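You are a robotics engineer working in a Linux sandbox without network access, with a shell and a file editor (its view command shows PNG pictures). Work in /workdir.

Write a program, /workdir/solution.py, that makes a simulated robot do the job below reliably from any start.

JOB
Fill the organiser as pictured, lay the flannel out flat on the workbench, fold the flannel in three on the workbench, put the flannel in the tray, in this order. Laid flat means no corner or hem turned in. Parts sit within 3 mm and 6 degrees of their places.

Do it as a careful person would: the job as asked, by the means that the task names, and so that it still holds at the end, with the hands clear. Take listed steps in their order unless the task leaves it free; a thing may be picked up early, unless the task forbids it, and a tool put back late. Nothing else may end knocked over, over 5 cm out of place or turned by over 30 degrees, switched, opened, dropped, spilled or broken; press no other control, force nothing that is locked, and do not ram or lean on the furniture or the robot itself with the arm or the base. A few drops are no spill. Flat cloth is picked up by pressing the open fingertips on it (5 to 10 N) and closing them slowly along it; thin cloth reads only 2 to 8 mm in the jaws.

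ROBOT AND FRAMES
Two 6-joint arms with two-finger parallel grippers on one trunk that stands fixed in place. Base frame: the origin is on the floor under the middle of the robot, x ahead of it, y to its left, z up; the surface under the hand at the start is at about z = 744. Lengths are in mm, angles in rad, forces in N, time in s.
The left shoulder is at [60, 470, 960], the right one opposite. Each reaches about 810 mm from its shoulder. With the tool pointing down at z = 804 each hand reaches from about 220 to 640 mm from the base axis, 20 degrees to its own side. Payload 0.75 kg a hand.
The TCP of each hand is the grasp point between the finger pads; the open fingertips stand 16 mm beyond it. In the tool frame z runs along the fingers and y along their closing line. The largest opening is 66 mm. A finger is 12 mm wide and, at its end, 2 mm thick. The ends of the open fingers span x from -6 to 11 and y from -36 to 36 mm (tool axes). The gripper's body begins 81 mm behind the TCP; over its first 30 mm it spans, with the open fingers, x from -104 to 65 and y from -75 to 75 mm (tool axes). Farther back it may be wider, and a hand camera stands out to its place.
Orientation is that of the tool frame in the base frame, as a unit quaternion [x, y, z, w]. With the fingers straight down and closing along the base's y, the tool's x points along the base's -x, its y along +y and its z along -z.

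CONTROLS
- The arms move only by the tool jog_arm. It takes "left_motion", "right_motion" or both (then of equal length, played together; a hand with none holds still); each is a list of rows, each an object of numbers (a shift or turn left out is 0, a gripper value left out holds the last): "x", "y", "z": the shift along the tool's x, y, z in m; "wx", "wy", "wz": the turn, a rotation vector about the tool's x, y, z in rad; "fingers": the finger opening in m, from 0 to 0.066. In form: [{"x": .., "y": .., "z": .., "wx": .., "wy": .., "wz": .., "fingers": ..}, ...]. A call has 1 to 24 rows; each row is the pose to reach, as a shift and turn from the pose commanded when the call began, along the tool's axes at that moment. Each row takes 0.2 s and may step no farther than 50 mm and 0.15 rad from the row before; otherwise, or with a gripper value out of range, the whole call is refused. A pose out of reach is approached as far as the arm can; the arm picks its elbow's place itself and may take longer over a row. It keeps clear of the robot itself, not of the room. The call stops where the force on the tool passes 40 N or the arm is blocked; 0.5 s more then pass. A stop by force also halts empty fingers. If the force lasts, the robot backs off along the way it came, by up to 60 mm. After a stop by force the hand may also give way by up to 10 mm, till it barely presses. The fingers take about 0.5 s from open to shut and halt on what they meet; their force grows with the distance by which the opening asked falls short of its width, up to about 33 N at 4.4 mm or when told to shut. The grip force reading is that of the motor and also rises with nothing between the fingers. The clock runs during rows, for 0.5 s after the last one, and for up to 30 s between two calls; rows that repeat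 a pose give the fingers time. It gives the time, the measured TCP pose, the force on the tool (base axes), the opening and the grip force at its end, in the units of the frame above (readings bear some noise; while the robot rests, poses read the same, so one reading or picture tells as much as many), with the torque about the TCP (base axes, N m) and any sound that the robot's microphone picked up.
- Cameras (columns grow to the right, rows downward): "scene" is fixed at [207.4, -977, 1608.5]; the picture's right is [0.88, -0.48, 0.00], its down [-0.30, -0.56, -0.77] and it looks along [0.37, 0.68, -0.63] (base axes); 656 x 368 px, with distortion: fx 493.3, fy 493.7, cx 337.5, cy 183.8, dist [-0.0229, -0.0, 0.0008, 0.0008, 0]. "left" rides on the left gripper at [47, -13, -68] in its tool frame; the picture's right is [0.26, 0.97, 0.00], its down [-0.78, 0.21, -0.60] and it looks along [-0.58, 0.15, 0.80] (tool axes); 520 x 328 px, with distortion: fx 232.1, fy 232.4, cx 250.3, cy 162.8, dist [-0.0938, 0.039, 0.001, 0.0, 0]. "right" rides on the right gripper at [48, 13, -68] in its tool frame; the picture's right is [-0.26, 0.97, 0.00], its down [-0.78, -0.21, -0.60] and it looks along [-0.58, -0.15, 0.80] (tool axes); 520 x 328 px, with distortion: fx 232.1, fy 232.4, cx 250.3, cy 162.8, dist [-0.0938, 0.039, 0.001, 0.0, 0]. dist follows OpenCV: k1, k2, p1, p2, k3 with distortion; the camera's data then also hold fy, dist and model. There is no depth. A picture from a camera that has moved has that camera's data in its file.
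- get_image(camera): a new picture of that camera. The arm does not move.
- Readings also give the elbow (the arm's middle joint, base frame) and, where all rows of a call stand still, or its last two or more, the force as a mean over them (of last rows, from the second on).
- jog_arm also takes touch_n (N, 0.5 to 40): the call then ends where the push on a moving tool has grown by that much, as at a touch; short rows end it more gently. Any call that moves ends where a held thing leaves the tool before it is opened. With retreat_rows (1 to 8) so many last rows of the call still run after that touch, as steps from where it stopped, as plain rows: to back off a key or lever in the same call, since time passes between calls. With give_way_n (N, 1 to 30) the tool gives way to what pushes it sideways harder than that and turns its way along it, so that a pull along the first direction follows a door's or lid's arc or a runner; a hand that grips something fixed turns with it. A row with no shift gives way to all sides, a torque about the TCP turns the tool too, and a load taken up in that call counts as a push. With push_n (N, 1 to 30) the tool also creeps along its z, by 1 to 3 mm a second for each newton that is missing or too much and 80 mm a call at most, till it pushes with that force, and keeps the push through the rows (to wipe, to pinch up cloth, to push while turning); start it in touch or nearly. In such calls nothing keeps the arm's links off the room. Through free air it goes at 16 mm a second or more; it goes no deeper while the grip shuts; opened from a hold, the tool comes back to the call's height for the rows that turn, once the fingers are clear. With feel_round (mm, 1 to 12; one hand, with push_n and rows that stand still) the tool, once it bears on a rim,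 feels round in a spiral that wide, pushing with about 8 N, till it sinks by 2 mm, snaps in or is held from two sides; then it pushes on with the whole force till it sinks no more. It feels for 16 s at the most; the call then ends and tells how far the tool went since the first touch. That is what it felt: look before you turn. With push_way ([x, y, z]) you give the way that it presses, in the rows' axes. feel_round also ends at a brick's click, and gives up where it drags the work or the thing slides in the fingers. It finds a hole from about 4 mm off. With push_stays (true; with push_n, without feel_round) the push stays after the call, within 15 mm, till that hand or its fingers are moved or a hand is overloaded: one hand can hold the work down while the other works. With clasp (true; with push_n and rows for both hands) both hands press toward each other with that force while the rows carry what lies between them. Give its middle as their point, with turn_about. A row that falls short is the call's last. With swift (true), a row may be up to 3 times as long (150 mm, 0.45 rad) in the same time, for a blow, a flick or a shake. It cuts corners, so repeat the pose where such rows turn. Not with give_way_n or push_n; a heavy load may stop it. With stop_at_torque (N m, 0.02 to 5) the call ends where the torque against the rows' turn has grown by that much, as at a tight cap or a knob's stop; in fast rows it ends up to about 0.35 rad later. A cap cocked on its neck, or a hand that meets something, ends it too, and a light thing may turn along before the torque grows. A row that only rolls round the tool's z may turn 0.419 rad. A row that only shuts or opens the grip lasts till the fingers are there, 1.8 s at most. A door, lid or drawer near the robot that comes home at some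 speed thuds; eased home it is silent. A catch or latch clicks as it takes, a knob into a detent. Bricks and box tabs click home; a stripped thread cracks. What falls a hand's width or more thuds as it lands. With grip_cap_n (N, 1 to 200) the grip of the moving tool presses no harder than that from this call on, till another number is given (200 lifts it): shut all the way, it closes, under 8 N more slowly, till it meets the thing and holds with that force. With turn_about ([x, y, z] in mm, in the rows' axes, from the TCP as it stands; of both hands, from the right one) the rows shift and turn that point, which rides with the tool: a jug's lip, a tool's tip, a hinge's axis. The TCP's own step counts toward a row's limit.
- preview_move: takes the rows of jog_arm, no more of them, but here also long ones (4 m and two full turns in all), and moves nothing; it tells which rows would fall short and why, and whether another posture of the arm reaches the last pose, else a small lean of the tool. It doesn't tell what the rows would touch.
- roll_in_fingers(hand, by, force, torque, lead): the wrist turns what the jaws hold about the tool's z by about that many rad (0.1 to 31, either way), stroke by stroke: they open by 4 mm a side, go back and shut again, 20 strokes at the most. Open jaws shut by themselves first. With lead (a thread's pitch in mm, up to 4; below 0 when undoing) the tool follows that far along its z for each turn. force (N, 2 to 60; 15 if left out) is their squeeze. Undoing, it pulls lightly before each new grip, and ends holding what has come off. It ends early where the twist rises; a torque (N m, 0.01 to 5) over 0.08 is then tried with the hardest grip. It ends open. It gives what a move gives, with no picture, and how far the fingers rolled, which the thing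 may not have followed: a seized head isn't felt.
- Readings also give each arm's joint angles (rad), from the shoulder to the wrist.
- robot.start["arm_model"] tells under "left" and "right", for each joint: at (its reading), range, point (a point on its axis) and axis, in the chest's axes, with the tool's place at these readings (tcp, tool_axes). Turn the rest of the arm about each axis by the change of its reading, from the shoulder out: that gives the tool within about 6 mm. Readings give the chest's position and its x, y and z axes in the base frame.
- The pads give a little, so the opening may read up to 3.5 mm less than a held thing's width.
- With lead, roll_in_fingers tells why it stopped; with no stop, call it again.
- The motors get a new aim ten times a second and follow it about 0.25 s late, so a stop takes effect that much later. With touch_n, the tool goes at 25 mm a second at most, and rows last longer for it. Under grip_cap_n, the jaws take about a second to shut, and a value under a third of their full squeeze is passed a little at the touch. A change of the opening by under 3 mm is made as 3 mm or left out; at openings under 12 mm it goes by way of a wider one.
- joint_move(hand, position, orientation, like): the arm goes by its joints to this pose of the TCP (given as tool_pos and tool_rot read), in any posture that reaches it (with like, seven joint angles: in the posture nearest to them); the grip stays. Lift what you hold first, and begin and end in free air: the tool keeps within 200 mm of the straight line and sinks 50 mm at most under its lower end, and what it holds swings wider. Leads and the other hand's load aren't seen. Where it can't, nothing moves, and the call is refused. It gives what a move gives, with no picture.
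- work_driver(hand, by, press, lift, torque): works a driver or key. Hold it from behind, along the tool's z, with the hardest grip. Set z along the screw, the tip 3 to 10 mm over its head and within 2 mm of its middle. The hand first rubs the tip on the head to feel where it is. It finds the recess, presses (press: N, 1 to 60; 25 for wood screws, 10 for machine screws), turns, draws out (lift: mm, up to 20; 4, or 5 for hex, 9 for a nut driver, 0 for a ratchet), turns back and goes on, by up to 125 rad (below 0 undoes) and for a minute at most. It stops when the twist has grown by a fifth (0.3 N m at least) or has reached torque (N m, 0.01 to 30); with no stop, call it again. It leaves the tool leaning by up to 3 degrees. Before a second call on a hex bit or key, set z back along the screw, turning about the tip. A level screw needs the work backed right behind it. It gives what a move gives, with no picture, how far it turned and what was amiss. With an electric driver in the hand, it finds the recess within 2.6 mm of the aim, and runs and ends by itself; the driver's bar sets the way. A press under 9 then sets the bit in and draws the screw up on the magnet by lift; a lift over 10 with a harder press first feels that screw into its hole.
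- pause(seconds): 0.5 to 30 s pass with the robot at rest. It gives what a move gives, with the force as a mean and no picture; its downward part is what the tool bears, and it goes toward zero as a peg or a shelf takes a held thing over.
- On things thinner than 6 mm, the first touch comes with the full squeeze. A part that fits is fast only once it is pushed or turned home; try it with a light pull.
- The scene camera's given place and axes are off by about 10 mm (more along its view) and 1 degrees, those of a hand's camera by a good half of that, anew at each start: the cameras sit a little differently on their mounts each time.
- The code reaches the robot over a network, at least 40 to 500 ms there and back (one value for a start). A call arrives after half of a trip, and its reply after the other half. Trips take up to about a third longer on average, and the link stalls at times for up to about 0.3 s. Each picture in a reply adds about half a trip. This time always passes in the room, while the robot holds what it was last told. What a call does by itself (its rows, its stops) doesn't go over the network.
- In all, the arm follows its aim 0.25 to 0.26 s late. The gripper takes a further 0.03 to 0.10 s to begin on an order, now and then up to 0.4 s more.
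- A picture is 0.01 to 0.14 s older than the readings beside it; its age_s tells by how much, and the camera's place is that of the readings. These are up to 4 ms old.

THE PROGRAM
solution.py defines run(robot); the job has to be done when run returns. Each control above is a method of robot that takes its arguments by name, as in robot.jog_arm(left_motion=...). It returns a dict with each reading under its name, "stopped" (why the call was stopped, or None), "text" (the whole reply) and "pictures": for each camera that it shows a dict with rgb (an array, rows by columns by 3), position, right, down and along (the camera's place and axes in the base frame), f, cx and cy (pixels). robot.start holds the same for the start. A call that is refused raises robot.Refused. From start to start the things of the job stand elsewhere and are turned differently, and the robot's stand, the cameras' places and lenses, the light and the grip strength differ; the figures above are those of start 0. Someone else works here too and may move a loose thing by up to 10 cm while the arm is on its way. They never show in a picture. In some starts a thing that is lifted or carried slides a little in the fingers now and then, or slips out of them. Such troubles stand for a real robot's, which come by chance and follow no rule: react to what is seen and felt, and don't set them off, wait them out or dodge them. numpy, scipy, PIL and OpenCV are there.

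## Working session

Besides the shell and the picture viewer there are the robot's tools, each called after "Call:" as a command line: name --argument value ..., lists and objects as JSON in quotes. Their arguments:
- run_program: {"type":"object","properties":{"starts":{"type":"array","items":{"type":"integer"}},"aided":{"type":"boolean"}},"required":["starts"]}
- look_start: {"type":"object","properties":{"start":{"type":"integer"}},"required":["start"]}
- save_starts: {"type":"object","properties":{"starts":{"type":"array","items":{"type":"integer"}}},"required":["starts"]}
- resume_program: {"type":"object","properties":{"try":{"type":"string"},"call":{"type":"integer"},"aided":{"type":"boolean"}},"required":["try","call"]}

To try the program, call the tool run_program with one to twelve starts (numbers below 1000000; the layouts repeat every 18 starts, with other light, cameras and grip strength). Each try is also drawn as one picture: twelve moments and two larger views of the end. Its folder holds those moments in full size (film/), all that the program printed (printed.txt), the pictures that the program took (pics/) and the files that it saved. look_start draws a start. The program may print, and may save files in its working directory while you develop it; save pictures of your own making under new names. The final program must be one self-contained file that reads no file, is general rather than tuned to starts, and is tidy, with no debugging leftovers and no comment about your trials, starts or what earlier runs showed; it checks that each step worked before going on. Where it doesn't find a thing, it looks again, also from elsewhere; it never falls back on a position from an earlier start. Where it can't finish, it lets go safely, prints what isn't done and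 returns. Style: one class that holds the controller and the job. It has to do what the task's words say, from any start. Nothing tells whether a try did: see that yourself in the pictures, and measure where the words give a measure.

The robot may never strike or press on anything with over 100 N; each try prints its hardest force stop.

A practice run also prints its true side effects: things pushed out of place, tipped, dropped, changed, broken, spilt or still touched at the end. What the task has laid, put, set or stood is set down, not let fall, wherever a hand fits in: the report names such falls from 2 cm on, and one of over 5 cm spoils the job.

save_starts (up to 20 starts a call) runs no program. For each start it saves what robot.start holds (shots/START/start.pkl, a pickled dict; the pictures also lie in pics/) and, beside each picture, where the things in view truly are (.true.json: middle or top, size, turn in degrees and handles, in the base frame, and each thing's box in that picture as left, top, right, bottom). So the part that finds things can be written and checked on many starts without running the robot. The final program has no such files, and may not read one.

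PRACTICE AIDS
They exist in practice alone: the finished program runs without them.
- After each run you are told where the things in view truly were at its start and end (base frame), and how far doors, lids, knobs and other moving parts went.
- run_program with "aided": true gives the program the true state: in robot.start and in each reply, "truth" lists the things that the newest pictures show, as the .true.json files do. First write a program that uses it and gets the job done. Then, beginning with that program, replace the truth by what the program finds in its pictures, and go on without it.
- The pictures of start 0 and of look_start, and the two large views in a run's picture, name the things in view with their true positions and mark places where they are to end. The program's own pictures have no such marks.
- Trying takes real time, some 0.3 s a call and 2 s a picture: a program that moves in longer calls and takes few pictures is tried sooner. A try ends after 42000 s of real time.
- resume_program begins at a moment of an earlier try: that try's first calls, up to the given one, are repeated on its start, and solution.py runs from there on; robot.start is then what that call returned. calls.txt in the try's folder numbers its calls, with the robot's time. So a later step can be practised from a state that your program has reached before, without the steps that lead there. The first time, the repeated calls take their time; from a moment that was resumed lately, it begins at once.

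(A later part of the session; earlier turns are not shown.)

```bash
cd /workdir && cat src/30_pictures.py src/40_calib.py src/45_clear.py
```

```text
    # ------------------------------------------------------------------ pictures

    BENCH_TINT = np.array([6.0, -14.0])
    BENCH_LEVEL = 180.0
    BORDER = 14

    @staticmethod
    def tint(rgb):
        """Red and blue against green, in per cent on a log scale."""
        logs = np.log(np.maximum(rgb, 0) + 6)
        return 100 * (logs[..., ::2] - logs[..., 1:2])

    def look(self, hand):
        return self.develop(hand, self.robot.get_image(camera=hand)["pictures"][hand])

    def develop(self, hand, picture):
        """Straighten a hand's picture and balance its colours on the bench top."""
        arm = self.arms[hand]
        raw = np.asarray(picture["rgb"], np.float32)
        lens = np.array([[picture["f"], 0, picture["cx"]], [0, picture.get("fy", picture["f"]), picture["cy"]],
                         [0, 0, 1]])
        matrix = lens + [[0, 0, self.BORDER], [0, 0, self.BORDER], [0, 0, 0]]
        size = (raw.shape[1] + 2 * self.BORDER, raw.shape[0] + 2 * self.BORDER)
        maps = cv2.initUndistortRectifyMap(lens, np.array(picture.get("dist", [0] * 5), float), None, matrix,
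                                           size, cv2.CV_32FC1)
        rgb = cv2.remap(raw, *maps, cv2.INTER_CUBIC, borderMode=cv2.BORDER_REPLICATE).clip(0, 255)
        framed = cv2.remap(np.ones(raw.shape[:2], np.float32), *maps, cv2.INTER_LINEAR) > 0.99
        rgb = cv2.GaussianBlur(rgb * self.balance(arm, raw), (0, 0), 0.6)
        tint = self.tint(cv2.GaussianBlur(rgb, (0, 0), 0.6))
        view = SimpleNamespace(hand=hand, q=arm.q, opening=arm.opening, matrix=matrix, rgb=rgb, grey=rgb.mean(2),
                               red=tint[..., 0].copy(), blue=tint[..., 1].copy(), framed=framed, hues={})
        self.locate_view(view)
        return view

    def balance(self, arm, raw):
        """Gains that give the bench top, the commonest bright surface, its standard colour."""
        patches = cv2.resize(raw, None, fx=0.125, fy=0.125, interpolation=cv2.INTER_AREA).reshape(-1, 3)
        tints, green = self.tint(patches), patches[:, 1]
        bright = green > 0.75 * np.percentile(green, 95)
        if len(arm.tints) < 4000:
            plausible = (np.abs(tints - self.BENCH_TINT).max(1) < 14) & (patches.max(1) < 246)
            arm.tints = np.r_[arm.tints, tints[bright & plausible], [self.BENCH_TINT]]
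            close = norm(arm.tints[::8, None] - arm.tints, axis=-1) < 1.5
            arm.cast = np.median(arm.tints[close[close.sum(1).argmax()]], axis=0) - self.BENCH_TINT
        bench = bright & (norm(tints - arm.cast - self.BENCH_TINT, axis=1) < 4)
        if bench.sum() > 60:
            arm.level = np.median(green[bench])
        return (np.exp(-np.insert(arm.cast, 1, 0) / 100) * self.BENCH_LEVEL / arm.level).astype(np.float32)

    def locate_view(self, view):
        """Work out where a picture was taken from, and which of its pixels the fingers leave clear."""
        view.camera = self.tool(view.hand, view.q) @ self.mount(view.hand)
        hidden = (~view.framed).astype(np.uint8)
        blade = [(-2, 0, 17), (8, 0, 17), (8, 2.5, 17), (-27, 7, -54), (22, 7, -54), (22, 33, -54), (-27, 33, -54)]
        root = [(17, 20, -24), (18, 32, -28), (21, 43, -42), (23, 45, -56), (-40, 45, -80), (-40, -6, -80),
                (-20, 40, -30), (0, -6, -75)]
        for side, corners in itertools.product((-1, 1), (blade, root)):
            points = (np.array(corners) + [0, view.opening / 2, 0]) * [1, side, 1]
            pixels = self.project(view, points, self.mount(view.hand))
            cv2.fillConvexPoly(hidden, cv2.convexHull(np.round(pixels).astype(np.int32)), 1)
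        view.clear = 1 - cv2.dilate(hidden, np.ones((5, 5), np.uint8)).astype(np.float32)

    def project(self, view, points, camera=None):
        camera = view.camera if camera is None else camera
        seen = (points - camera[:3, 3]) @ camera[:3, :3]
        return seen[..., :2] / np.maximum(seen[..., 2:], 2) * np.diag(view.matrix)[:2] + view.matrix[:2, 2]

    def rays(self, view, pixels):
        pixels = np.asarray(pixels, float)
        flat = np.concatenate([pixels, np.ones(pixels.shape[:-1] + (1,))], -1)
        return self.unit(flat @ (view.camera[:3, :3] @ inv(view.matrix)).T)

    @staticmethod
    def sample(image, pixels):
        """Image values at pixels of any array shape; zero outside of the image."""
        flat = np.clip(pixels, -1e4, 1e4).reshape(-1, 2).astype(np.float32)
        padded = np.resize(flat, (len(flat) // 1024 + 1, 1024, 2))
        values = cv2.remap(image, padded, None, cv2.INTER_LINEAR)
        return values.reshape((-1,) + image.shape[2:])[:len(flat)].reshape(pixels.shape[:-1] + image.shape[2:])

    @classmethod
    def grid(cls, pose, half, step):
        """A raster of points in a pose's x-y plane, indexed by x and then y."""
        x, y = (np.arange(-int(h / step), int(h / step) + 1) * step for h in np.broadcast_to(half, 2))
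        return cls.apply(pose, np.stack(np.meshgrid(x, y, [0.0], indexing="ij"), -1)[:, :, 0])

    def across(self, view, camera, points, along, outward):
        """The pixels of points on edges and the directions in which one crosses these edges outward."""
        pixels = self.project(view, points, camera)
        normals = self.unit((self.project(view, points + 0.1 * along, camera) - pixels)[:, ::-1] * [-1, 1])
        out = self.project(view, points + 0.1 * outward, camera) - pixels
        return pixels, normals * np.sign((normals * out).sum(1))[:, None]

    @staticmethod
    def peaks(strength, offsets):
        """For each row, the offset of its greatest value, and that value (0 if it lies at an end)."""
        best = strength.argmax(1)
        inner, rows = best.clip(1, len(offsets) - 2), np.arange(len(best))
        before, peak, after = (strength[rows, inner + k] for k in (-1, 0, 1))
        share = 0.5 * (before - after) / np.minimum(before - 2 * peak + after, -1e-6)
        return offsets[inner] + share.clip(-1, 1) * (offsets[1] - offsets[0]), np.where(best == inner, peak, 0)

    def fit_edges(self, view, image, clear, camera, edges, reaches, spread=(20, 20, 20, 0.08, 0.08, 0.08)):
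        """Refine a camera pose so that model edges lie where the image rises outward.

        Gives the pose, its information, and the count and the share of clear edge points that fit.
        """
        change, spread = np.zeros(6), np.maximum(spread, 1e-5)

        def moved(x):
            return self.frame(camera[:3, 3]) @ self.twist(x) @ self.frame(rotation=camera[:3, :3])

        def misfit(x):
            gaps = self.project(view, edges[0][use], moved(x)) - targets[use]
            return (gaps * normals[use]).sum(1) / (0.2 * reach)

        for reach in reaches:
            pixels, normals = self.across(view, moved(change), *edges)
            offsets = np.arange(-reach - 1, reach + 1.1, 0.5)
            lines = pixels[:, None] + normals[:, None] * offsets[:, None]
            values, usable = self.sample(image, lines), self.sample(clear, lines) > 0.99
            found, rise = self.peaks((values[:, 2:] - values[:, :-2]) * (usable[:, 2:] & usable[:, :-2]),
                                     offsets[1:-1])
            in_view = usable[:, np.abs(offsets) <= 2].all(1)
            use = in_view & (rise > 3)
            targets = pixels + normals * found[:, None]
            change, information = self.solve(misfit, change, 1.2, spread)
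        count = int((np.abs(misfit(change)) < 1.6).sum())
        return moved(change), information, count, count / max(in_view.sum(), 1)

    def vantage(self, hand, target, distance, yaw, pitch):
        """A free tool pose whose camera sees the target above the gap between the fingers, or None."""
        eye, sight = self.mount(hand)[:3, 3], self.mount(hand)[:3, :3] @ self.unit(np.array([0, -0.2, 1]))
        sideways = self.unit(np.cross(target - self.arms[hand].shoulder[:3, 3], [0, 0, 1]))
        points = self.hand_points(self.WIDE)
        options = itertools.product(range(0, 400, 12), np.arange(-40, 33 + pitch / 2, 4))
        for farther, lean in sorted(options, key=lambda option: option[0] / 2 + abs(option[1])):
            rotation = Rotation.from_rotvec(sideways * np.radians(lean)).as_matrix() @ self.downward(yaw, pitch)
            pose = self.frame(target - rotation @ (eye + sight * (distance + farther)), rotation)
            placed = self.apply(pose, points)
            if (placed[:, 2].min() > self.bench + self.HEADROOM and self.reaches(hand, pose)
                    and self.distances(placed).min() > 25):
                return pose
        return None

    def paint(self, views, colour, points):
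        """From -1 to 1, how much the pictures show a colour at points; 0 where none shows them."""
        total, count = 0.0, 0.01
        for view in views:
            pixels = self.project(view, points)
            total += self.sample(self.hue(view, colour) * view.clear, pixels)
            count += self.sample(view.clear, pixels)
        return total / count
    # ------------------------------------------------------------------ calibration

    # Half length, half width, the heights of foot and top over the bench, and how far the foot is set in.
    LANDMARKS = {"organiser": (63.5, 103.5, 8.0, 34.0, 0.0), "board": (170.0, 120.0, 0.0, 8.0, 0.0),
                 "tray": (150.0, 105.0, 0.0, 18.5, 8.0), "leaflet": (96.5, 210.0, 0.0, 265.0, 0.0)}
    # The holes in the leaflet's order: x and y on the organiser's top, and the half width.
    HOLES = {"cleanser": (30, 66, 19.55), "toner": (30, 0, 17.7), "serum": (30, -66, 14.1),
             "clay pot": (-30, 66, 25.6), "cup": (-30, 0, 23.75), "eye balm": (-30, -66, 17.15)}
    HOLE_DEPTH = 16.0

    def landmark(self, name, place=None, bench=None):
        """The pose of the middle of a landmark's top."""
        x, y, yaw = self.places[name] if place is None else place
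        top = (self.bench if bench is None else bench) + self.LANDMARKS[name][3]
        return self.frame((x, y, top), self.turn("Z", yaw))

    def finger_edges(self, opening):
        rows = []
        for side in (-1, 1):
            half = 0.507 * opening
            rows += [(x, side * half, 16.7, 1, 0, 0, 0, -side, 0) for x in np.linspace(-0.5, 6.5, 8)]
            rows += [(-1.95 - 0.355 * d, side * (half - 0.05 + 0.0977 * d), 16.7 - d, -0.355, side * 0.0977, -1,
                      0, -side, 0) for d in np.linspace(3, 50, 16)]
            rows += [(7.92 + 0.203 * d, side * (half + 2.1 + 0.431 * d), 16.7 - d, 0.203, side * 0.431, -1,
                      1, 0, 0) for d in np.linspace(3, 42, 16)]
        return np.split(np.array(rows), 3, axis=1)

    def hole_edges(self, names, step=10):
        angles = np.radians(np.arange(step / 2, 360, step))
        outward = np.c_[np.cos(angles), np.sin(angles), 0 * angles]
        points, normals = [], []
        for name in names:
            x, y, half = self.HOLES[name]
            rim, out = outward, outward
            if name == "toner":
                rim = outward / np.abs(outward).max(1, keepdims=True)
                rim = rim[np.abs(rim).sum(1) < 1.9]
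                out = np.trunc(rim * 1.001)
            points.append(rim * half + [x, y, 0])
            normals.append(out)
        normals = np.concatenate(normals)
        return np.concatenate(points), np.cross([0, 0, 1], normals), normals

    def outline_edges(self, name, eye):
        """A landmark's outline as seen from a point in its frame: on each side its top or its foot."""
        half_x, half_y, foot, top, inset = self.LANDMARKS[name]
        half = np.array([half_x, half_y, 0])
        rows = []
        for out in np.array([(1, 0, 0), (0, 1, 0), (-1, 0, 0), (0, -1, 0)]):
            along = np.cross([0, 0, 1], out)
            foot_shows = (eye - half * out) @ out * (top - foot) > eye[2] * inset
            drop = foot_shows * ([0, 0, foot - top] - inset * out)
            rows += [np.r_[half * (out + share * along) + drop, along, out] for share in np.linspace(-0.85, 0.85, 28)]
        return np.split(np.array(rows), 3, axis=1)

    def likeness(self, view, name):
        """From -1 to 1, how much each pixel has a landmark's colour."""
        warmth = view.red - view.blue
        if name == "organiser":
            margins = [(warmth - 33) / 6, (-view.blue - 18) / 4]
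        elif name == "board":
            margins = [(6 - warmth) / 6, (20 - view.blue) / 5, (12 - np.abs(view.red + 3)) / 4, (view.grey - 85) / 15,
                       (185 - view.grey) / 10]
        else:
            margins = [np.maximum((8 - warmth) / 6, (70 - view.grey) / 10), (25 - view.blue) / 5,
                       (150 - view.grey) / 15]
        return np.clip(np.min(margins, axis=0), -1, 1)

    def search(self, views, name, guess, span, turns):
        """The best place near a guess for a rectangle of a landmark's colour, and the share of it that is seen."""
        step = 3.0
        half = np.array(self.LANDMARKS[name][:2])
        inner, outer = (tuple(2 * int((h + rim) / step) + 1 for h in half[::-1]) for rim in (0, 18))
        images = [self.likeness(view, name) * view.clear for view in views]
        best = (-np.inf, None, 0)
        for yaw in turns:
            pose = guess @ self.frame(rotation=self.turn("Z", yaw))
            points = self.grid(pose, half + span + 18, step)
            votes = np.clip(sum(self.sample(image, self.project(view, points))
                                for view, image in zip(views, images)), -1, 1)
            inside, around = (cv2.boxFilter(votes, -1, size, normalize=False, borderType=cv2.BORDER_CONSTANT)
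                              for size in (inner, outer))
            score = np.where(norm(points - guess[:3, 3], axis=-1) < span, inside - 2 * (around - inside), -np.inf)
            at = np.unravel_index(score.argmax(), score.shape)
            if score[at] > best[0]:
                best = (score[at], self.frame(points[at], pose[:3, :3]), inside[at] / np.prod(inner))
        return best[1:]

    def sight_fingers(self, view):
        """Measure where the camera sits on its hand, from the outlines of the fingers."""
        edges, mount = self.finger_edges(view.opening), self.arms[view.hand].mount
        normals = self.across(view, mount, *edges)[1]
        shifts = np.array(list(itertools.product(np.arange(-18, 18.1, 1.5), repeat=3)))
        pixels = self.project(view, edges[0] - shifts[:, None], mount)
        light = np.log(cv2.GaussianBlur(view.grey, (0, 0), 1.5) + 15)
        contrast = self.sample(light, pixels + 3 * normals) - self.sample(light, pixels - 3 * normals)
        guess = self.frame(shifts[contrast.clip(-0.7, 0.7).sum(1).argmax()]) @ mount
        camera, information, count, _ = self.fit_edges(view, view.grey, view.framed.astype(np.float32), guess,
                                                       edges, (6, 4, 2, 2))
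        if count > 50:
            self.note_sighting(view, "fingers", camera, information)

    def sight(self, view, name, span=70, turns=(-8, -4, 0, 4, 8)):
        """Measure a camera's pose relative to a landmark. Gives that pose and its information, or None."""
        pose, share = self.search([view], name, self.landmark(name), span, turns)
        if share < 0.35:
            return None
        camera = inv(pose) @ view.camera
        outside = -cv2.GaussianBlur(self.likeness(view, name), (0, 0), 1.0) * 20
        outline = self.outline_edges(name, camera[:3, 3])
        camera = self.fit_edges(view, outside, view.clear, camera, outline, (12, 8, 5))[0]
        if name == "organiser":
            wood = view.clear * (cv2.dilate(outside, np.ones((3, 3))) < 10)
            holes = self.hole_edges([part for part in self.HOLES if part not in self.seated])
            fit = self.fit_edges(view, view.grey, wood, camera, holes, (6, 4, 3, 2, 2))
        else:
            fit = self.fit_edges(view, view.grey, view.clear, camera, outline, (4, 3, 2, 2))
        camera, information, count, share = fit
        return (camera, information * (1 if name == "organiser" else 0.1)) if count > 55 and share > 0.6 else None

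    def note_sighting(self, view, name, camera, information):
        """Keep a measurement, allowing for the noise of the readings, and calibrate anew."""
        noise = np.diag(np.array([0.35, 0.35, 0.35, 0.002, 0.002, 0.002]) ** 2) * (0.2 if name == "fingers" else 1)
        weight = np.linalg.cholesky(inv(inv(information + 1e-6 * np.eye(6)) + noise)).T
        weight = weight @ np.kron(np.eye(2), camera[:3, :3])
        self.sightings.append(SimpleNamespace(hand=view.hand, q=view.q, name=name, camera=camera, weight=weight))
        self.calibrate()
        self.locate_view(view)

    def calibrate(self):
        """Fit the joint offsets, camera mounts, arm bases, bench height and landmarks to all sightings."""
        names = [name for name in self.places if any(s.name == name for s in self.sightings)]
        spread = np.r_[np.radians([1.2, 1.2, 1.5, 3, 3, 3]), [5] * 3, np.radians([0.5] * 3), [3] * 3,
                       np.radians([0.3] * 2)]
        known = np.concatenate([np.zeros(34), [self.bench]] + [self.places[name] for name in names])

        def unpack(x):
            x = x + known
            return dict(zip(self.HANDS, (x[:17], x[17:34]))), x[34], dict(zip(names, x[35:].reshape(-1, 3)))

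        def misfit(x):
            errors, bench, places = unpack(x)
            rows = []
            for s in self.sightings:
                camera = self.mount(s.hand, errors[s.hand])
                if s.name != "fingers":
                    landmark = self.landmark(s.name, places[s.name], bench)
                    camera = inv(landmark) @ self.tool(s.hand, s.q, errors[s.hand]) @ camera
                rows.append(s.weight @ self.untwist(inv(s.camera) @ camera))
            return np.concatenate(rows)

        start = np.concatenate([self.arms[hand].errors for hand in self.HANDS] + [np.zeros(len(known) - 34)])
        x, _ = self.solve(misfit, start, 3.0, np.r_[spread, spread, [15.0] * (len(known) - 34)])
        errors, self.bench, places = unpack(x)
        self.places.update(places)
        for hand in self.HANDS:
            self.arms[hand].errors = errors[hand]

    def discover(self, view, name):
        """Look for a landmark anywhere round the spot that a picture shows."""
        ray = self.rays(view, view.matrix[:2, 2])
        spot = view.camera[:3, 3] + ray * (self.bench - view.camera[2, 3]) / ray[2]
        pose, share = self.search([view], name, self.landmark(name, (*spot[:2], 0)), 330, range(-90, 90, 6))
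        for flip in (0, 180):
            self.places[name] = self.place_of(pose) + [0, 0, flip]
            sighting = self.sight(view, name, 20)
            if sighting:
                self.note_sighting(view, name, *sighting)
                return True
        del self.places[name]
        return False

    def study(self, view):
        """Use every landmark in a picture for the calibration."""
        for name in ("organiser", "tray"):
            sighting = view and name in self.places and self.sight(view, name)
            if sighting:
                self.note_sighting(view, name, *sighting)

    def visit(self, hand, target, distance, yaw, pitch):
        """Take a picture of a point from a given side; None if the arm cannot get there."""
        pose = self.vantage(hand, np.asarray(target, float), distance, yaw, pitch)
        if pose is None:
            return None
        self.move(hand, pose, speed=230)
        return self.look(hand)

    def find_landmark(self, hand, name):
        """Search the hand's side of the bench for a landmark."""
        for x, y, yaw in [(430, 330, 0), (430, 440, 0), (430, 200, 0), (480, 330, -70), (380, 380, 60), (430, 80, -30)]:
            side = self.SIDE[hand]
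            self.move(hand, self.frame((x, side * y, 1030), self.downward(side * yaw, 22)), speed=230)
            view = self.look(hand)
            self.sight_fingers(view)
            if self.discover(view, name):
                return view
        raise self.Trouble(f"the {name} was not found")

    def find_border(self, views, colour, near, length):
        """The pose of the straight border near a pose at which a colour begins, going along x; None if there is none."""
        step, best, border = 3, 0.2, None
        for yaw in np.arange(-36, 37, 1.5):
            pose = near @ self.frame(rotation=self.turn("Z", yaw))
            points = self.grid(pose, (170, 540), step)
            painted = self.paint(views, colour, points)
            before = -painted if colour == "bench" else self.paint(views, "bench", points)
            begins = np.minimum(np.roll(painted, -2, 0), np.roll(before, 2, 0)).clip(-0.1, 1)[2:-2]
            scores = cv2.GaussianBlur(cv2.blur(begins, (int(length / step), 1), borderType=cv2.BORDER_CONSTANT), (9, 5), 0)
            if scores.max() > best:
                best, border = scores.max(), self.frame(points[2:-2].reshape(-1, 3)[scores.argmax()], pose[:3, :3])
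        return border

    def find_leaflet(self, views):
        """Place the leaflet where its paper meets the bench, if it does anywhere behind the organiser."""
        half_x, half_y = self.LANDMARKS["leaflet"][:2]
        foot = self.find_border(views, "paper", self.landmark("organiser") @ self.frame((150, 0, -31)), 2 * half_y)
        if foot is not None:
            self.places["leaflet"] = self.place_of(foot @ self.frame((half_x, 0, 0)))

    def relocate(self, views, name, span=125, turn=30):
        """Take over a landmark's new place if the pictures show it off its known one. Tells whether they show it."""
        known = self.landmark(name)
        pose, share = self.search(views, name, known, span, range(-turn, turn + 1, 2)) if views else (known, 0)
        if share > 0.3 and norm(self.untwist(inv(known) @ pose) * [1, 1, 0, 0, 0, 80]) > 5:
            self.places[name] = self.place_of(pose)
        return share > 0.3

    def park(self, *hands):
        """Raise the hands and take them to their own sides."""
        routes = {}
        for hand in hands:
            pose = self.tool(hand)
            rest = self.frame((330, self.SIDE[hand] * 450, 1030), self.downward())
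            routes[hand] = [self.raised(pose, max(self.bench + 170 - pose[2, 3], 0)), rest]
        self.travel(routes, speed=230)

    def survey(self):
        """Find the organiser, the board and the tray, and calibrate both arms on them."""
        for hand in self.HANDS:
            self.sight_fingers(self.develop(hand, self.robot.start["pictures"][hand]))
        self.park(*self.HANDS)
        views = [self.find_landmark("left", "organiser")]
        self.find_leaflet(views)
        for side in [(260, 90, 20), (250, 0, 25), (330, 0, -15), (260, -80, 20), (260, -150, 20)]:
            views.append(self.visit("left", self.landmark("organiser")[:3, 3], *side))
            self.study(views[-1])
        self.park("left")
        self.find_landmark("right", "tray")
        for name, side in [("tray", (360, -70, 20)), ("tray", (370, 10, -15)), ("tray", (350, 100, 15)),
                           ("organiser", (480, 50, -30)), ("organiser", (420, 90, -20))]:
            self.study(self.visit("right", self.landmark(name)[:3, 3], *side))
        self.park("right")
        views = [view for view in views if view]
        for view in views:
            self.locate_view(view)
        self.find_leaflet(views)
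        self.places["board"] = np.r_[self.apply(self.landmark("organiser"), (-95, 0, 0))[:2], self.places["organiser"][2]]
        self.relocate(views, "board", 40, 10)
        return views

    # ------------------------------------------------------------------ keeping clear

    def hand_points(self, opening):
        """Points all over the fingers, the rail, the cameras and the wrist, in the tool frame."""
        points = []
        for depth in np.r_[0:40:4, 40:96:8]:
            d = min(depth, 66)
            across = np.linspace(-2 - 0.42 * d, 8 + 0.2 * d + 7 * (depth > 52), 5)
            outward = opening / 2 + np.linspace(0.098 * d, 2.1 + 0.431 * d, 3)
            points += itertools.product(across, np.r_[outward, -outward], [16.7 - depth])
        for box in [((-28, 16), (-75, 75), (-110, -81)), ((30, 65), (-24, 24), (-92, -68)),
                    ((-112, -50), (-23, 23), (-140, -92)), ((-32, 32), (-60, 60), (-215, -135))]:
            points += itertools.product(*(np.linspace(low, high, (high - low) // 18 + 2) for low, high in box))
        return np.array(points)

    @staticmethod
    def outside(*excesses):
        """The distance from a shape, given how far points lie beyond each of its bounds."""
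        excesses = np.array(excesses)
        return norm(np.maximum(excesses, 0), axis=0) + np.minimum(excesses.max(0), 0)

    def part_distance(self, name, pose, points):
        x, y, z = self.apply(inv(pose), points).T
        distances = []
        for colour, rings in self.SHAPES[name].items():
            (low, _), (high, radius) = np.min(rings, axis=0), np.max(rings, axis=0)
            sideways = (np.abs(x), np.abs(y)) if colour == self.SQUARE else (np.hypot(x, y),)
            distances.append(self.outside(low - z, z - high, *(np.array(sideways) - radius)))
        return np.min(distances, axis=0)

    def distances(self, points, ignore=()):
        """How far points are from the bench and from all that is known to stand on it."""
        distances = [points[:, 2] - self.bench + 1e3 * ("bench" in ignore)]
        for name in set(self.places) - set(ignore):
            x, y, z = self.apply(inv(self.landmark(name)), points).T
            half_x, half_y, _, top, _ = self.LANDMARKS[name]
            ahead = (np.abs(x) * top + z * half_x) / np.hypot(top, half_x) if name == "leaflet" else np.abs(x) - half_x
            distances.append(self.outside(ahead, np.abs(y) - half_y, z))
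        distances += [self.part_distance(name, pose, points) for name, pose in self.parts.items() if name not in ignore]
        return np.min(distances, axis=0)

    def clearance(self, pose, opening=WIDE, ignore=()):
        return self.distances(self.apply(pose, self.hand_points(opening)), ignore).min()
```

```bash
cd /workdir && cat src/60_fill.py
```

```text
    # ------------------------------------------------------------------ filling the organiser

    # The height on each part at which the fingertips hold it, and their squeeze.
    GRIPS = {"cleanser": (40, 22), "toner": (38, 22), "serum": (29, 22), "clay pot": (26, 22), "cup": (27, 11),
             "eye balm": (24, 22)}
    GAP = 5.0
    HOVER = 42.0

    def middle(self, name):
        return self.apply(self.parts[name], (0, 0, self.size(name)[0] / 2))

    def seat(self, name):
        """The pose of a part that sits in its hole with the label to the front."""
        return self.landmark("organiser") @ self.frame((*self.HOLES[name][:2], -self.HOLE_DEPTH))

    @staticmethod
    def tilt(pose):
        return np.degrees(np.arccos(np.clip(pose[2, 2], -1, 1)))

    def gape(self, name):
        """The opening at which the fingers pass a part."""
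        return min(2 * (self.size(name)[1] + self.GAP), self.WIDE)

    def circle(self, target, distance, yaws, pitch):
        """Pictures of a point from several sides, beginning with the side nearest to the wrist's turn."""
        now = self.wrap(self.bearing(-self.tool("left")[:, 0]) + 45) - 45
        yaws = yaws if abs(yaws[0] - now) < abs(yaws[-1] - now) else yaws[::-1]
        return [view for view in [self.visit("left", target, distance, yaw, pitch) for yaw in yaws] if view]

    def find_parts(self):
        """Look over the board, and then farther afield, till every part's place is known."""
        views = []
        for spot in [(-85, 30), (-60, 130), (-70, -170), (110, 100), (110, -170), (0, -400)]:
            missing = [name for name in self.HOLES if name not in self.parts]
            if not missing:
                break
            target = self.apply(self.landmark("board"), (*spot, 20))
            views = views[-2:] + self.circle(target, 360, (70, -10, -90, -160), 8)
            for name in missing:
                pose, share = self.seek(views, name, target, 280)
                if share > 0.45:
                    self.parts[name] = pose

    def review_parts(self, views):
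        """Forget the loose parts that the pictures show to be gone from their places."""
        for name in set(self.parts) - set(self.seated):
            shown = [view for view in views if self.sample(
                self.uncovered(view, self.in_front(view, name, self.parts[name])),
                self.project(view, self.middle(name)[None]))[0] > 0.99]
            if shown and max(self.match([view], name, self.parts[name][None])[0] for view in shown) < -0.15:
                del self.parts[name]

    def inspect(self, name):
        """Measure a part's pose and its label's direction from close by."""
        for attempt in range(5):
            self.find_parts()
            if name not in self.parts:
                break
            target = self.middle(name)
            views = self.circle(target, 190, np.array([75, -40, -150]) + 15 * (attempt % 3), -8)
            if len(views) < 3:
                views += self.circle(target, 200, (20, -100), 5)
            pose, share = self.seek(views, name, target, 120)
            self.parts[name] = pose
            if share < 0.45:
                del self.parts[name]
            self.review_parts(views)
            if name in self.parts and norm(self.middle(name) - target) < 30 and (
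                    attempt > 1 or len(self.parts) == len(self.HOLES)):
                if self.tilt(pose) < 4:
                    pose = self.frame(pose[:3, 3], self.turn("Z", self.bearing(pose[:, 0])))
                    pose = self.refine(views, name, pose, (3, 3, 3, 0, 0, 0.1), (3, 2))[0]
                self.parts[name] = self.read_label(views, name, pose)[0] if name in self.LABELS else pose
                return
        raise self.Trouble(f"the {name} was not found")

    def hold(self, name, spin, lean=0.0):
        """The pose of the gripping tool in a part's frame."""
        height = self.GRIPS[name][0] - 5 * (abs(lean) > 25)
        return self.frame((0, 0, height), self.downward(spin, lean)) @ self.frame([0, 0, 4 * (abs(lean) > 25)] - self.TIP)

    def room(self, name, tool):
        """The least clearance of the open hand on its way down to a part; below zero if the arm cannot go there."""
        poses = [tool @ self.frame((0, 0, -back)) for back in (0, 25, 60)]
        if not all(self.reaches("left", pose) for pose in poses + [self.raised(tool, 70)]):
            return -100
        return min(self.clearance(pose, self.gape(name), [name]) for pose in poses[:2])

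    def part_points(self, name):
        return np.concatenate([self.around(colour, np.arange(0, 360, 15), *np.array(rings).T[..., None])[0].reshape(-1, 3)
                               for colour, rings in self.SHAPES[name].items()])

    def holds(self, name):
        """Whether the fingers have stopped at a part's width."""
        return self.grasp is not None and abs(self.arms["left"].opening - 2 * self.size(name)[1] + 3) < 7

    def see_grasp(self, name):
        """Measure the held part's pose in the tool frame, as it may have slid or swung. Gives the picture."""
        view, tool = self.look("left"), self.tool("left")
        pivot, fits = tool @ self.frame(self.TIP), []
        for slide, swing in itertools.product((0, 6, -6, 12), (0, 13, -13)):
            guess = pivot @ self.frame((0, 0, slide), self.turn("Y", swing)) @ self.frame(-self.TIP) @ self.grasp
            fits.append(self.refine([view], name, guess, (4, 0.6, 5, 0.015, 0.15, 0.03), (7, 5, 3, 2, 2), pivot))
            if fits[0][1] > 0.58:
                break
        pose, share = max(fits, key=lambda fit: fit[1] + 0.05 * (fit is fits[0]))
        self.say('held', len(fits), round(share, 2), self.untwist(inv(self.grasp) @ inv(tool) @ pose) * [1, 1, 1, 57, 57, 57], self.arms["left"].opening)
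        if share > 0.4:
            self.grasp = inv(tool) @ pose
        return view

    def squeezed(self, name, grasp):
        """A part's pose in the tool frame once the fingers have centred it and turned it flat against them."""
        closing = grasp[1, :3] * [1, 1, 0]
        facing = grasp[:3, :3] @ self.unit(np.round(closing) if self.SQUARE in self.SHAPES[name] else closing)
        centre = self.apply(grasp, (0, 0, self.GRIPS[name][0]))
        return self.twist(np.r_[centre * [1, 0, 1], np.cross(facing, [0, 1, 0])]) @ self.frame(-centre) @ grasp

    def pick(self, name, hold):
        """Take a last look at a part and grip it. Tells whether it is held."""
        reach = self.size(name)[0] - self.GRIPS[name][0] + 28 if self.tilt(self.parts[name]) < 45 else 55
        above = self.parts[name] @ hold @ self.frame((0, 0, -reach))
        rise = max(self.bench + self.HEADROOM + 17 - above[2, 3], 0)
        if self.move("left", self.raised(above, rise), above, opening=self.gape(name)):
            return False
        view = self.look("left")
        pose, share = self.refine([view], name, self.parts[name], (3, 3, 0, 0, 0, 0.03), (6, 4, 2, 2))
        self.say('last look', round(share, 2), (pose - self.parts[name])[:3, 3])
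        if share < 0.35:
            return False
        self.settle({"left": pose @ hold @ self.frame((0, 0, -reach))}, 2.0, tries=2)
        if self.move("left", pose @ hold, speed=70):
            return False
        self.settle({"left": pose @ hold}, 1.0, tries=4)
        if norm((self.tool("left") - pose @ hold)[:3, 3]) > 6:
            return False
        self.grip({"left": 0}, 3, grip_cap_n=self.GRIPS[name][1])
        self.grasp = self.squeezed(name, inv(self.tool("left")) @ pose)
        return self.holds(name)

    def carry(self, name, goal):
        """Carry the held part to a pose, as low as what stands in the way allows. Tells whether it got there."""
        first, last = self.tool("left"), goal @ inv(self.grasp)
        points = np.r_[self.hand_points(self.arms["left"].opening), self.apply(self.grasp, self.part_points(name))]
        for height in max(first[2, 3], last[2, 3]) + np.arange(0, 150, 8):
            ends = [self.raised(pose, height - pose[2, 3]) for pose in (first, last)]
            if all(self.distances(self.apply(pose, points), [name]).min() > 13
                   for pose in self.line("left", *ends, np.linspace(0, 1, 30))):
                break
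        self.say('carry', round(height - first[2, 3]))
        for pose, speed in zip(ends + [last], (90, 150, 80)):
            stopped = self.move("left", pose, speed=speed)
            self.parts[name] = self.tool("left") @ self.grasp
            if stopped or not self.holds(name):
                return False
        return True

    def let_go(self, name):
        """Open the fingers round a part and lift the hand clear."""
        self.grip({"left": max(self.gape(name), self.arms["left"].opening)}, 3)
        self.grasp = None
        tool = self.tool("left")
        back = tool @ self.frame((0, 0, -45))
        self.move("left", back, self.raised(back, max(self.bench + self.HEADROOM + 25 - back[2, 3], 0)), speed=90)

    def free_spots(self, name):
        """A few spots on the board, each with the space that a part would have round it there."""
        spots = self.grid(self.landmark("board") @ self.frame((-70, 0, 0)), (70, 88), 11).reshape(-1, 3)
        space = np.min([self.distances(spots + [0, 0, z], [name, "bench", "board"]) for z in (12, 40)], axis=0)
        space = np.minimum(space, (norm((spots - self.arms["left"].shoulder[:3, 3])[:, :2], axis=1) - 190) / 2)
        for _ in range(4):
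            spot = spots[space.argmax()]
            yield spot, space.max() - self.size(name)[1]
            space[norm(spots - spot, axis=1) < 30] = -1

    def reposition(self, name):
        """Set a part on a free spot, upright and facing front as far as one grip can turn it."""
        pose, square = self.parts[name], self.SQUARE in self.SHAPES[name]
        quarters = int((self.tilt(pose) + 50) / 90)
        leans = np.arange(34, 60, 6) + 90 * (quarters - 1) if quarters else (0, 12, 24)
        spins = [spin for spin in range(0, 360, 10) if not square or abs(self.wrap(spin, 90)) <= 10 * quarters]
        holds = [self.hold(name, spin, lean) for lean in sorted({*leans, *np.negative(leans)}, key=abs) for spin in spins]
        holds = [(min(self.room(name, pose @ hold), 7) - 5 * abs((pose @ hold)[2, 1]), hold) for hold in holds]
        holds = list(itertools.islice(((room, hold) for room, hold in sorted(holds, key=lambda item: -item[0])
                                       if room > -self.GAP / 2 and self.allows("left", pose @ hold)), 8))
        plans = []
        for (spot, space), spin, (here, hold) in itertools.product(self.free_spots(name), range(-160, 200, 20), holds):
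            goal = self.frame(spot, self.turn("ZY", spin, 90 * (quarters == 2)))
            goal = self.raised(goal, spot[2] - self.apply(goal, self.part_points(name))[:, 2].min())
            there = self.room(name, goal @ hold)
            if min(there, space) > 0:
                plans.append((min(here, there / 2, space / 3) + min(there, space, 40) / 100 - abs(spin) / 500, goal, hold))
        for _, goal, hold in sorted(plans, key=lambda plan: -plan[0])[:40]:
            if self.allows("left", goal @ hold):
                self.say('stand', name, round(_, 1), self.apply(inv(self.landmark("board")), goal[:3, 3]), hold[:3, 2] * 10)
                if self.pick(name, hold):
                    self.set_down(name, goal)
                self.let_go(name)
                return
        raise self.Trouble(f"the {name} is where the hand cannot take it")

    def set_down(self, name, goal):
        """Carry the held part to a pose on a level surface and lower it gently."""
        if self.carry(name, self.raised(goal, 18)):
            self.see_grasp(name)
            tool = goal @ inv(self.grasp)
            self.move("left", self.raised(tool, 5), speed=40)
            self.move("left", self.pressing("left", tool, 3), speed=15, free=False)
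            self.parts[name] = goal

    def plan_hold(self, name):
        """A grip with room both where the part stands and in its hole, or None."""
        square = self.SQUARE in self.SHAPES[name]
        holds = {spin: self.hold(name, spin) for spin in range(-180, 180, 90 if square else 10)}
        symmetry = 180 if square else 360 if name in self.LABELS else 10
        here, there = ({spin: self.room(name, pose @ hold) for spin, hold in holds.items()}
                       for pose in (self.parts[name], self.seat(name)))
        plans = [(min(here[first], there[last], 8) - (abs(first + 20) + abs(last + 20)) / 75, first, last)
                 for first in holds for last in holds
                 if (first - last) % symmetry == 0 and min(here[first], there[last] + self.GAP) > 2]
        for _, first, last in sorted(plans, reverse=True)[:20]:
            if self.allows("left", self.parts[name] @ holds[first]):
                self.say('plan', first, last, round(here[first], 1), round(there[last], 1))
                self.parts[name] = self.parts[name] @ self.frame(rotation=self.turn("Z", first - last))
                return holds[last] if there[last] > min(max(there.values()) - 2, 2) else None
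        return None

    def see_hole(self, view, name):
        """Correct the organiser's place by the rims that show round the held part. Tells whether any did."""
        covers = [(other, place, colour) for other, place in self.parts.items() for colour in self.SHAPES[other]]
        clear, seen = self.uncovered(view, covers), False
        empty = [other for other in self.HOLES if other not in self.seated]
        for names, reaches, spread in [(empty, (9, 5, 3, 2), (5, 5, 0, 0, 0, 0.02 * (len(empty) > 2))),
                                       ([name], (3, 2), (1, 1, 0, 0, 0, 0))]:
            camera, _, count, share = self.fit_edges(view, view.grey, clear, inv(self.landmark("organiser")) @ view.camera,
                                                     self.hole_edges(names, 3), reaches, spread)
            self.say('hole', count, round(share, 2), (view.camera @ inv(camera))[:2, 3] - self.places["organiser"][:2])
            if count > 15 and share > 0.65:
                self.places["organiser"], seen = self.place_of(view.camera @ inv(camera)), True
        return seen

    def insert(self, name):
        """Line the held part up with its hole by sight and lower it in. Tells whether it went in."""
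        def over(height, nudge=(0, 0)):
            return self.frame((*nudge, self.HOLE_DEPTH + height)) @ self.seat(name)

        def lower(heights, nudge=(0, 0)):
            self.follow({"left": [over(height, nudge) @ inv(self.grasp) for height in heights]}, free=False)
            self.parts[name] = self.tool("left") @ self.grasp
            self.say('in', (self.parts[name] - over(0))[:3, 3])
            return (over(0) - self.parts[name])[2, 3]

        if not self.carry(name, over(self.HOVER)):
            return False
        for nudge in [(0, 0), (0, 0), (1, 0), (-1, 0), (0, 1), (0, -1)]:
            self.settle({"left": over(self.HOVER) @ inv(self.grasp)}, 2.5, self.grasp[:3, 3], 2)
            view = self.see_grasp(name)
            self.parts[name] = self.tool("left") @ self.grasp
            if not (self.holds(name) and self.see_hole(view, name)
                    and self.room(name, over(-self.HOLE_DEPTH) @ inv(self.grasp)) > -self.GAP):
                return False
            self.move("left", over(4, nudge) @ inv(self.grasp), speed=35)
            self.settle({"left": over(3, nudge) @ inv(self.grasp)}, 0.8, self.grasp[:3, 3], 5)
            self.say('at', (self.tool("left") @ self.grasp - over(0))[:3, 3])
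            if any(lower(heights, nudge) > 3 for heights in [(1, -1, -3, -4.5), (-5.5,), (-6,), (-6.5,)]):
                lower(np.linspace(-8, -self.HOLE_DEPTH - 2, 5))
                self.seated.append(name)
                self.see_grasp(name)
                self.seated.remove(name)
                if lower([-self.HOLE_DEPTH - 2.5]) > 0.6 * self.HOLE_DEPTH:
                    return True
            self.move("left", over(self.HOVER) @ inv(self.grasp), speed=40)
        return False

    def check_seat(self, name):
        """Look at a part in its hole. Gives by how much its label has yet to turn, or None if it is not seated."""
        seat, front = self.seat(name), self.places["organiser"][2]
        self.seated = list({*self.seated, name})
        target = self.apply(seat, (0, 0, self.size(name)[0] / 2))
        views = self.circle(target, 190, (front + 22, front - 22), -22)
        pose, share = self.refine(views, name, seat, (3, 3, 3, 0.03, 0.03, 0.05))
        self.say('seat', name, round(share, 2), (pose - seat)[:3, 3], round(self.tilt(pose), 1), len(views))
        if share < 0.45 or norm((pose - seat)[:3, 3]) > 5 or self.tilt(pose) > 6:
            self.seated.remove(name)
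            return None
        self.parts[name] = self.frame(pose[:3, 3], seat[:3, :3])
        if name not in self.LABELS:
            return 0.0
        labelled, doubt = self.read_label(views, name, pose)
        if doubt > 8:
            labelled, doubt = self.read_label(views + self.circle(target, 190, (80, -90, -160), -15), name, pose)
        angle = self.wrap(front - self.bearing(labelled[:, 0]), 180 if self.SQUARE in self.SHAPES[name] else 360)
        self.say('label', round(angle, 1), doubt, 'true', self.true_spin(name))
        return angle if doubt < max(abs(angle), 8) else 0.0

    def turn_in_hole(self, name, angle):
        """Turn a seated round part by the angle, or as far as its neighbours leave room for."""
        seat, spins = self.seat(name), np.arange(-200, 150, 5)
        rooms = np.array([self.room(name, seat @ self.hold(name, spin)) for spin in spins])
        plans = [(min(rooms[np.abs(spins - first - turn / 2) <= abs(turn) / 2 + 2.5].min(), 3) + abs(turn) / 60
                  - abs(first + turn / 2 + 20) / 1000, first, turn)
                 for turn in angle * np.array([1, 0.5, 0.34, 0.25]) for first in spins if -200 <= first + turn < 145]
        _, first, turn = max(plans)
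        self.say('turn', first, turn, _)
        if self.pick(name, self.hold(name, first)):
            start = self.raised(self.tool("left") @ self.grasp, 1)
            self.follow({"left": [start @ self.frame(rotation=self.turn("Z", step)) @ inv(self.grasp)
                                  for step in np.linspace(0, turn, int(abs(turn) / 5) + 3)]}, free=False)
        self.let_go(name)

    def face_front(self, name):
        """Turn a part in its hole till the label is to the front. Tells whether it sits there like that."""
        for turns in range(7):
            angle = self.check_seat(name)
            if angle is None or abs(angle) < 3.2 + turns / 3:
                return angle is not None
            self.turn_in_hole(name, angle)
        raise self.Trouble(f"the {name} would not turn in its hole")

    def place(self, name):
        """Bring one part into its hole, beginning anew whenever a step has not worked."""
        for _ in range(8):
            self.inspect(name)
            self.say('inspected', name, self.middle(name), round(self.tilt(self.parts[name])))
            hold = self.plan_hold(name) if self.tilt(self.parts[name]) < 40 else None
            if hold is None:
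                self.reposition(name)
                continue
            taken = self.pick(name, hold)
            if taken and not self.insert(name) and self.holds(name):
                spot, _ = next(self.free_spots(name))
                self.set_down(name, self.frame(spot, self.turn("Z", self.bearing(self.parts[name][:, 0]))))
            self.let_go(name)
            if taken and self.face_front(name):
                return
            self.relocate(self.circle(self.landmark("organiser")[:3, 3], 300, (40, -60), 15), "organiser")
        raise self.Trouble(f"the {name} would not go into its hole")
```

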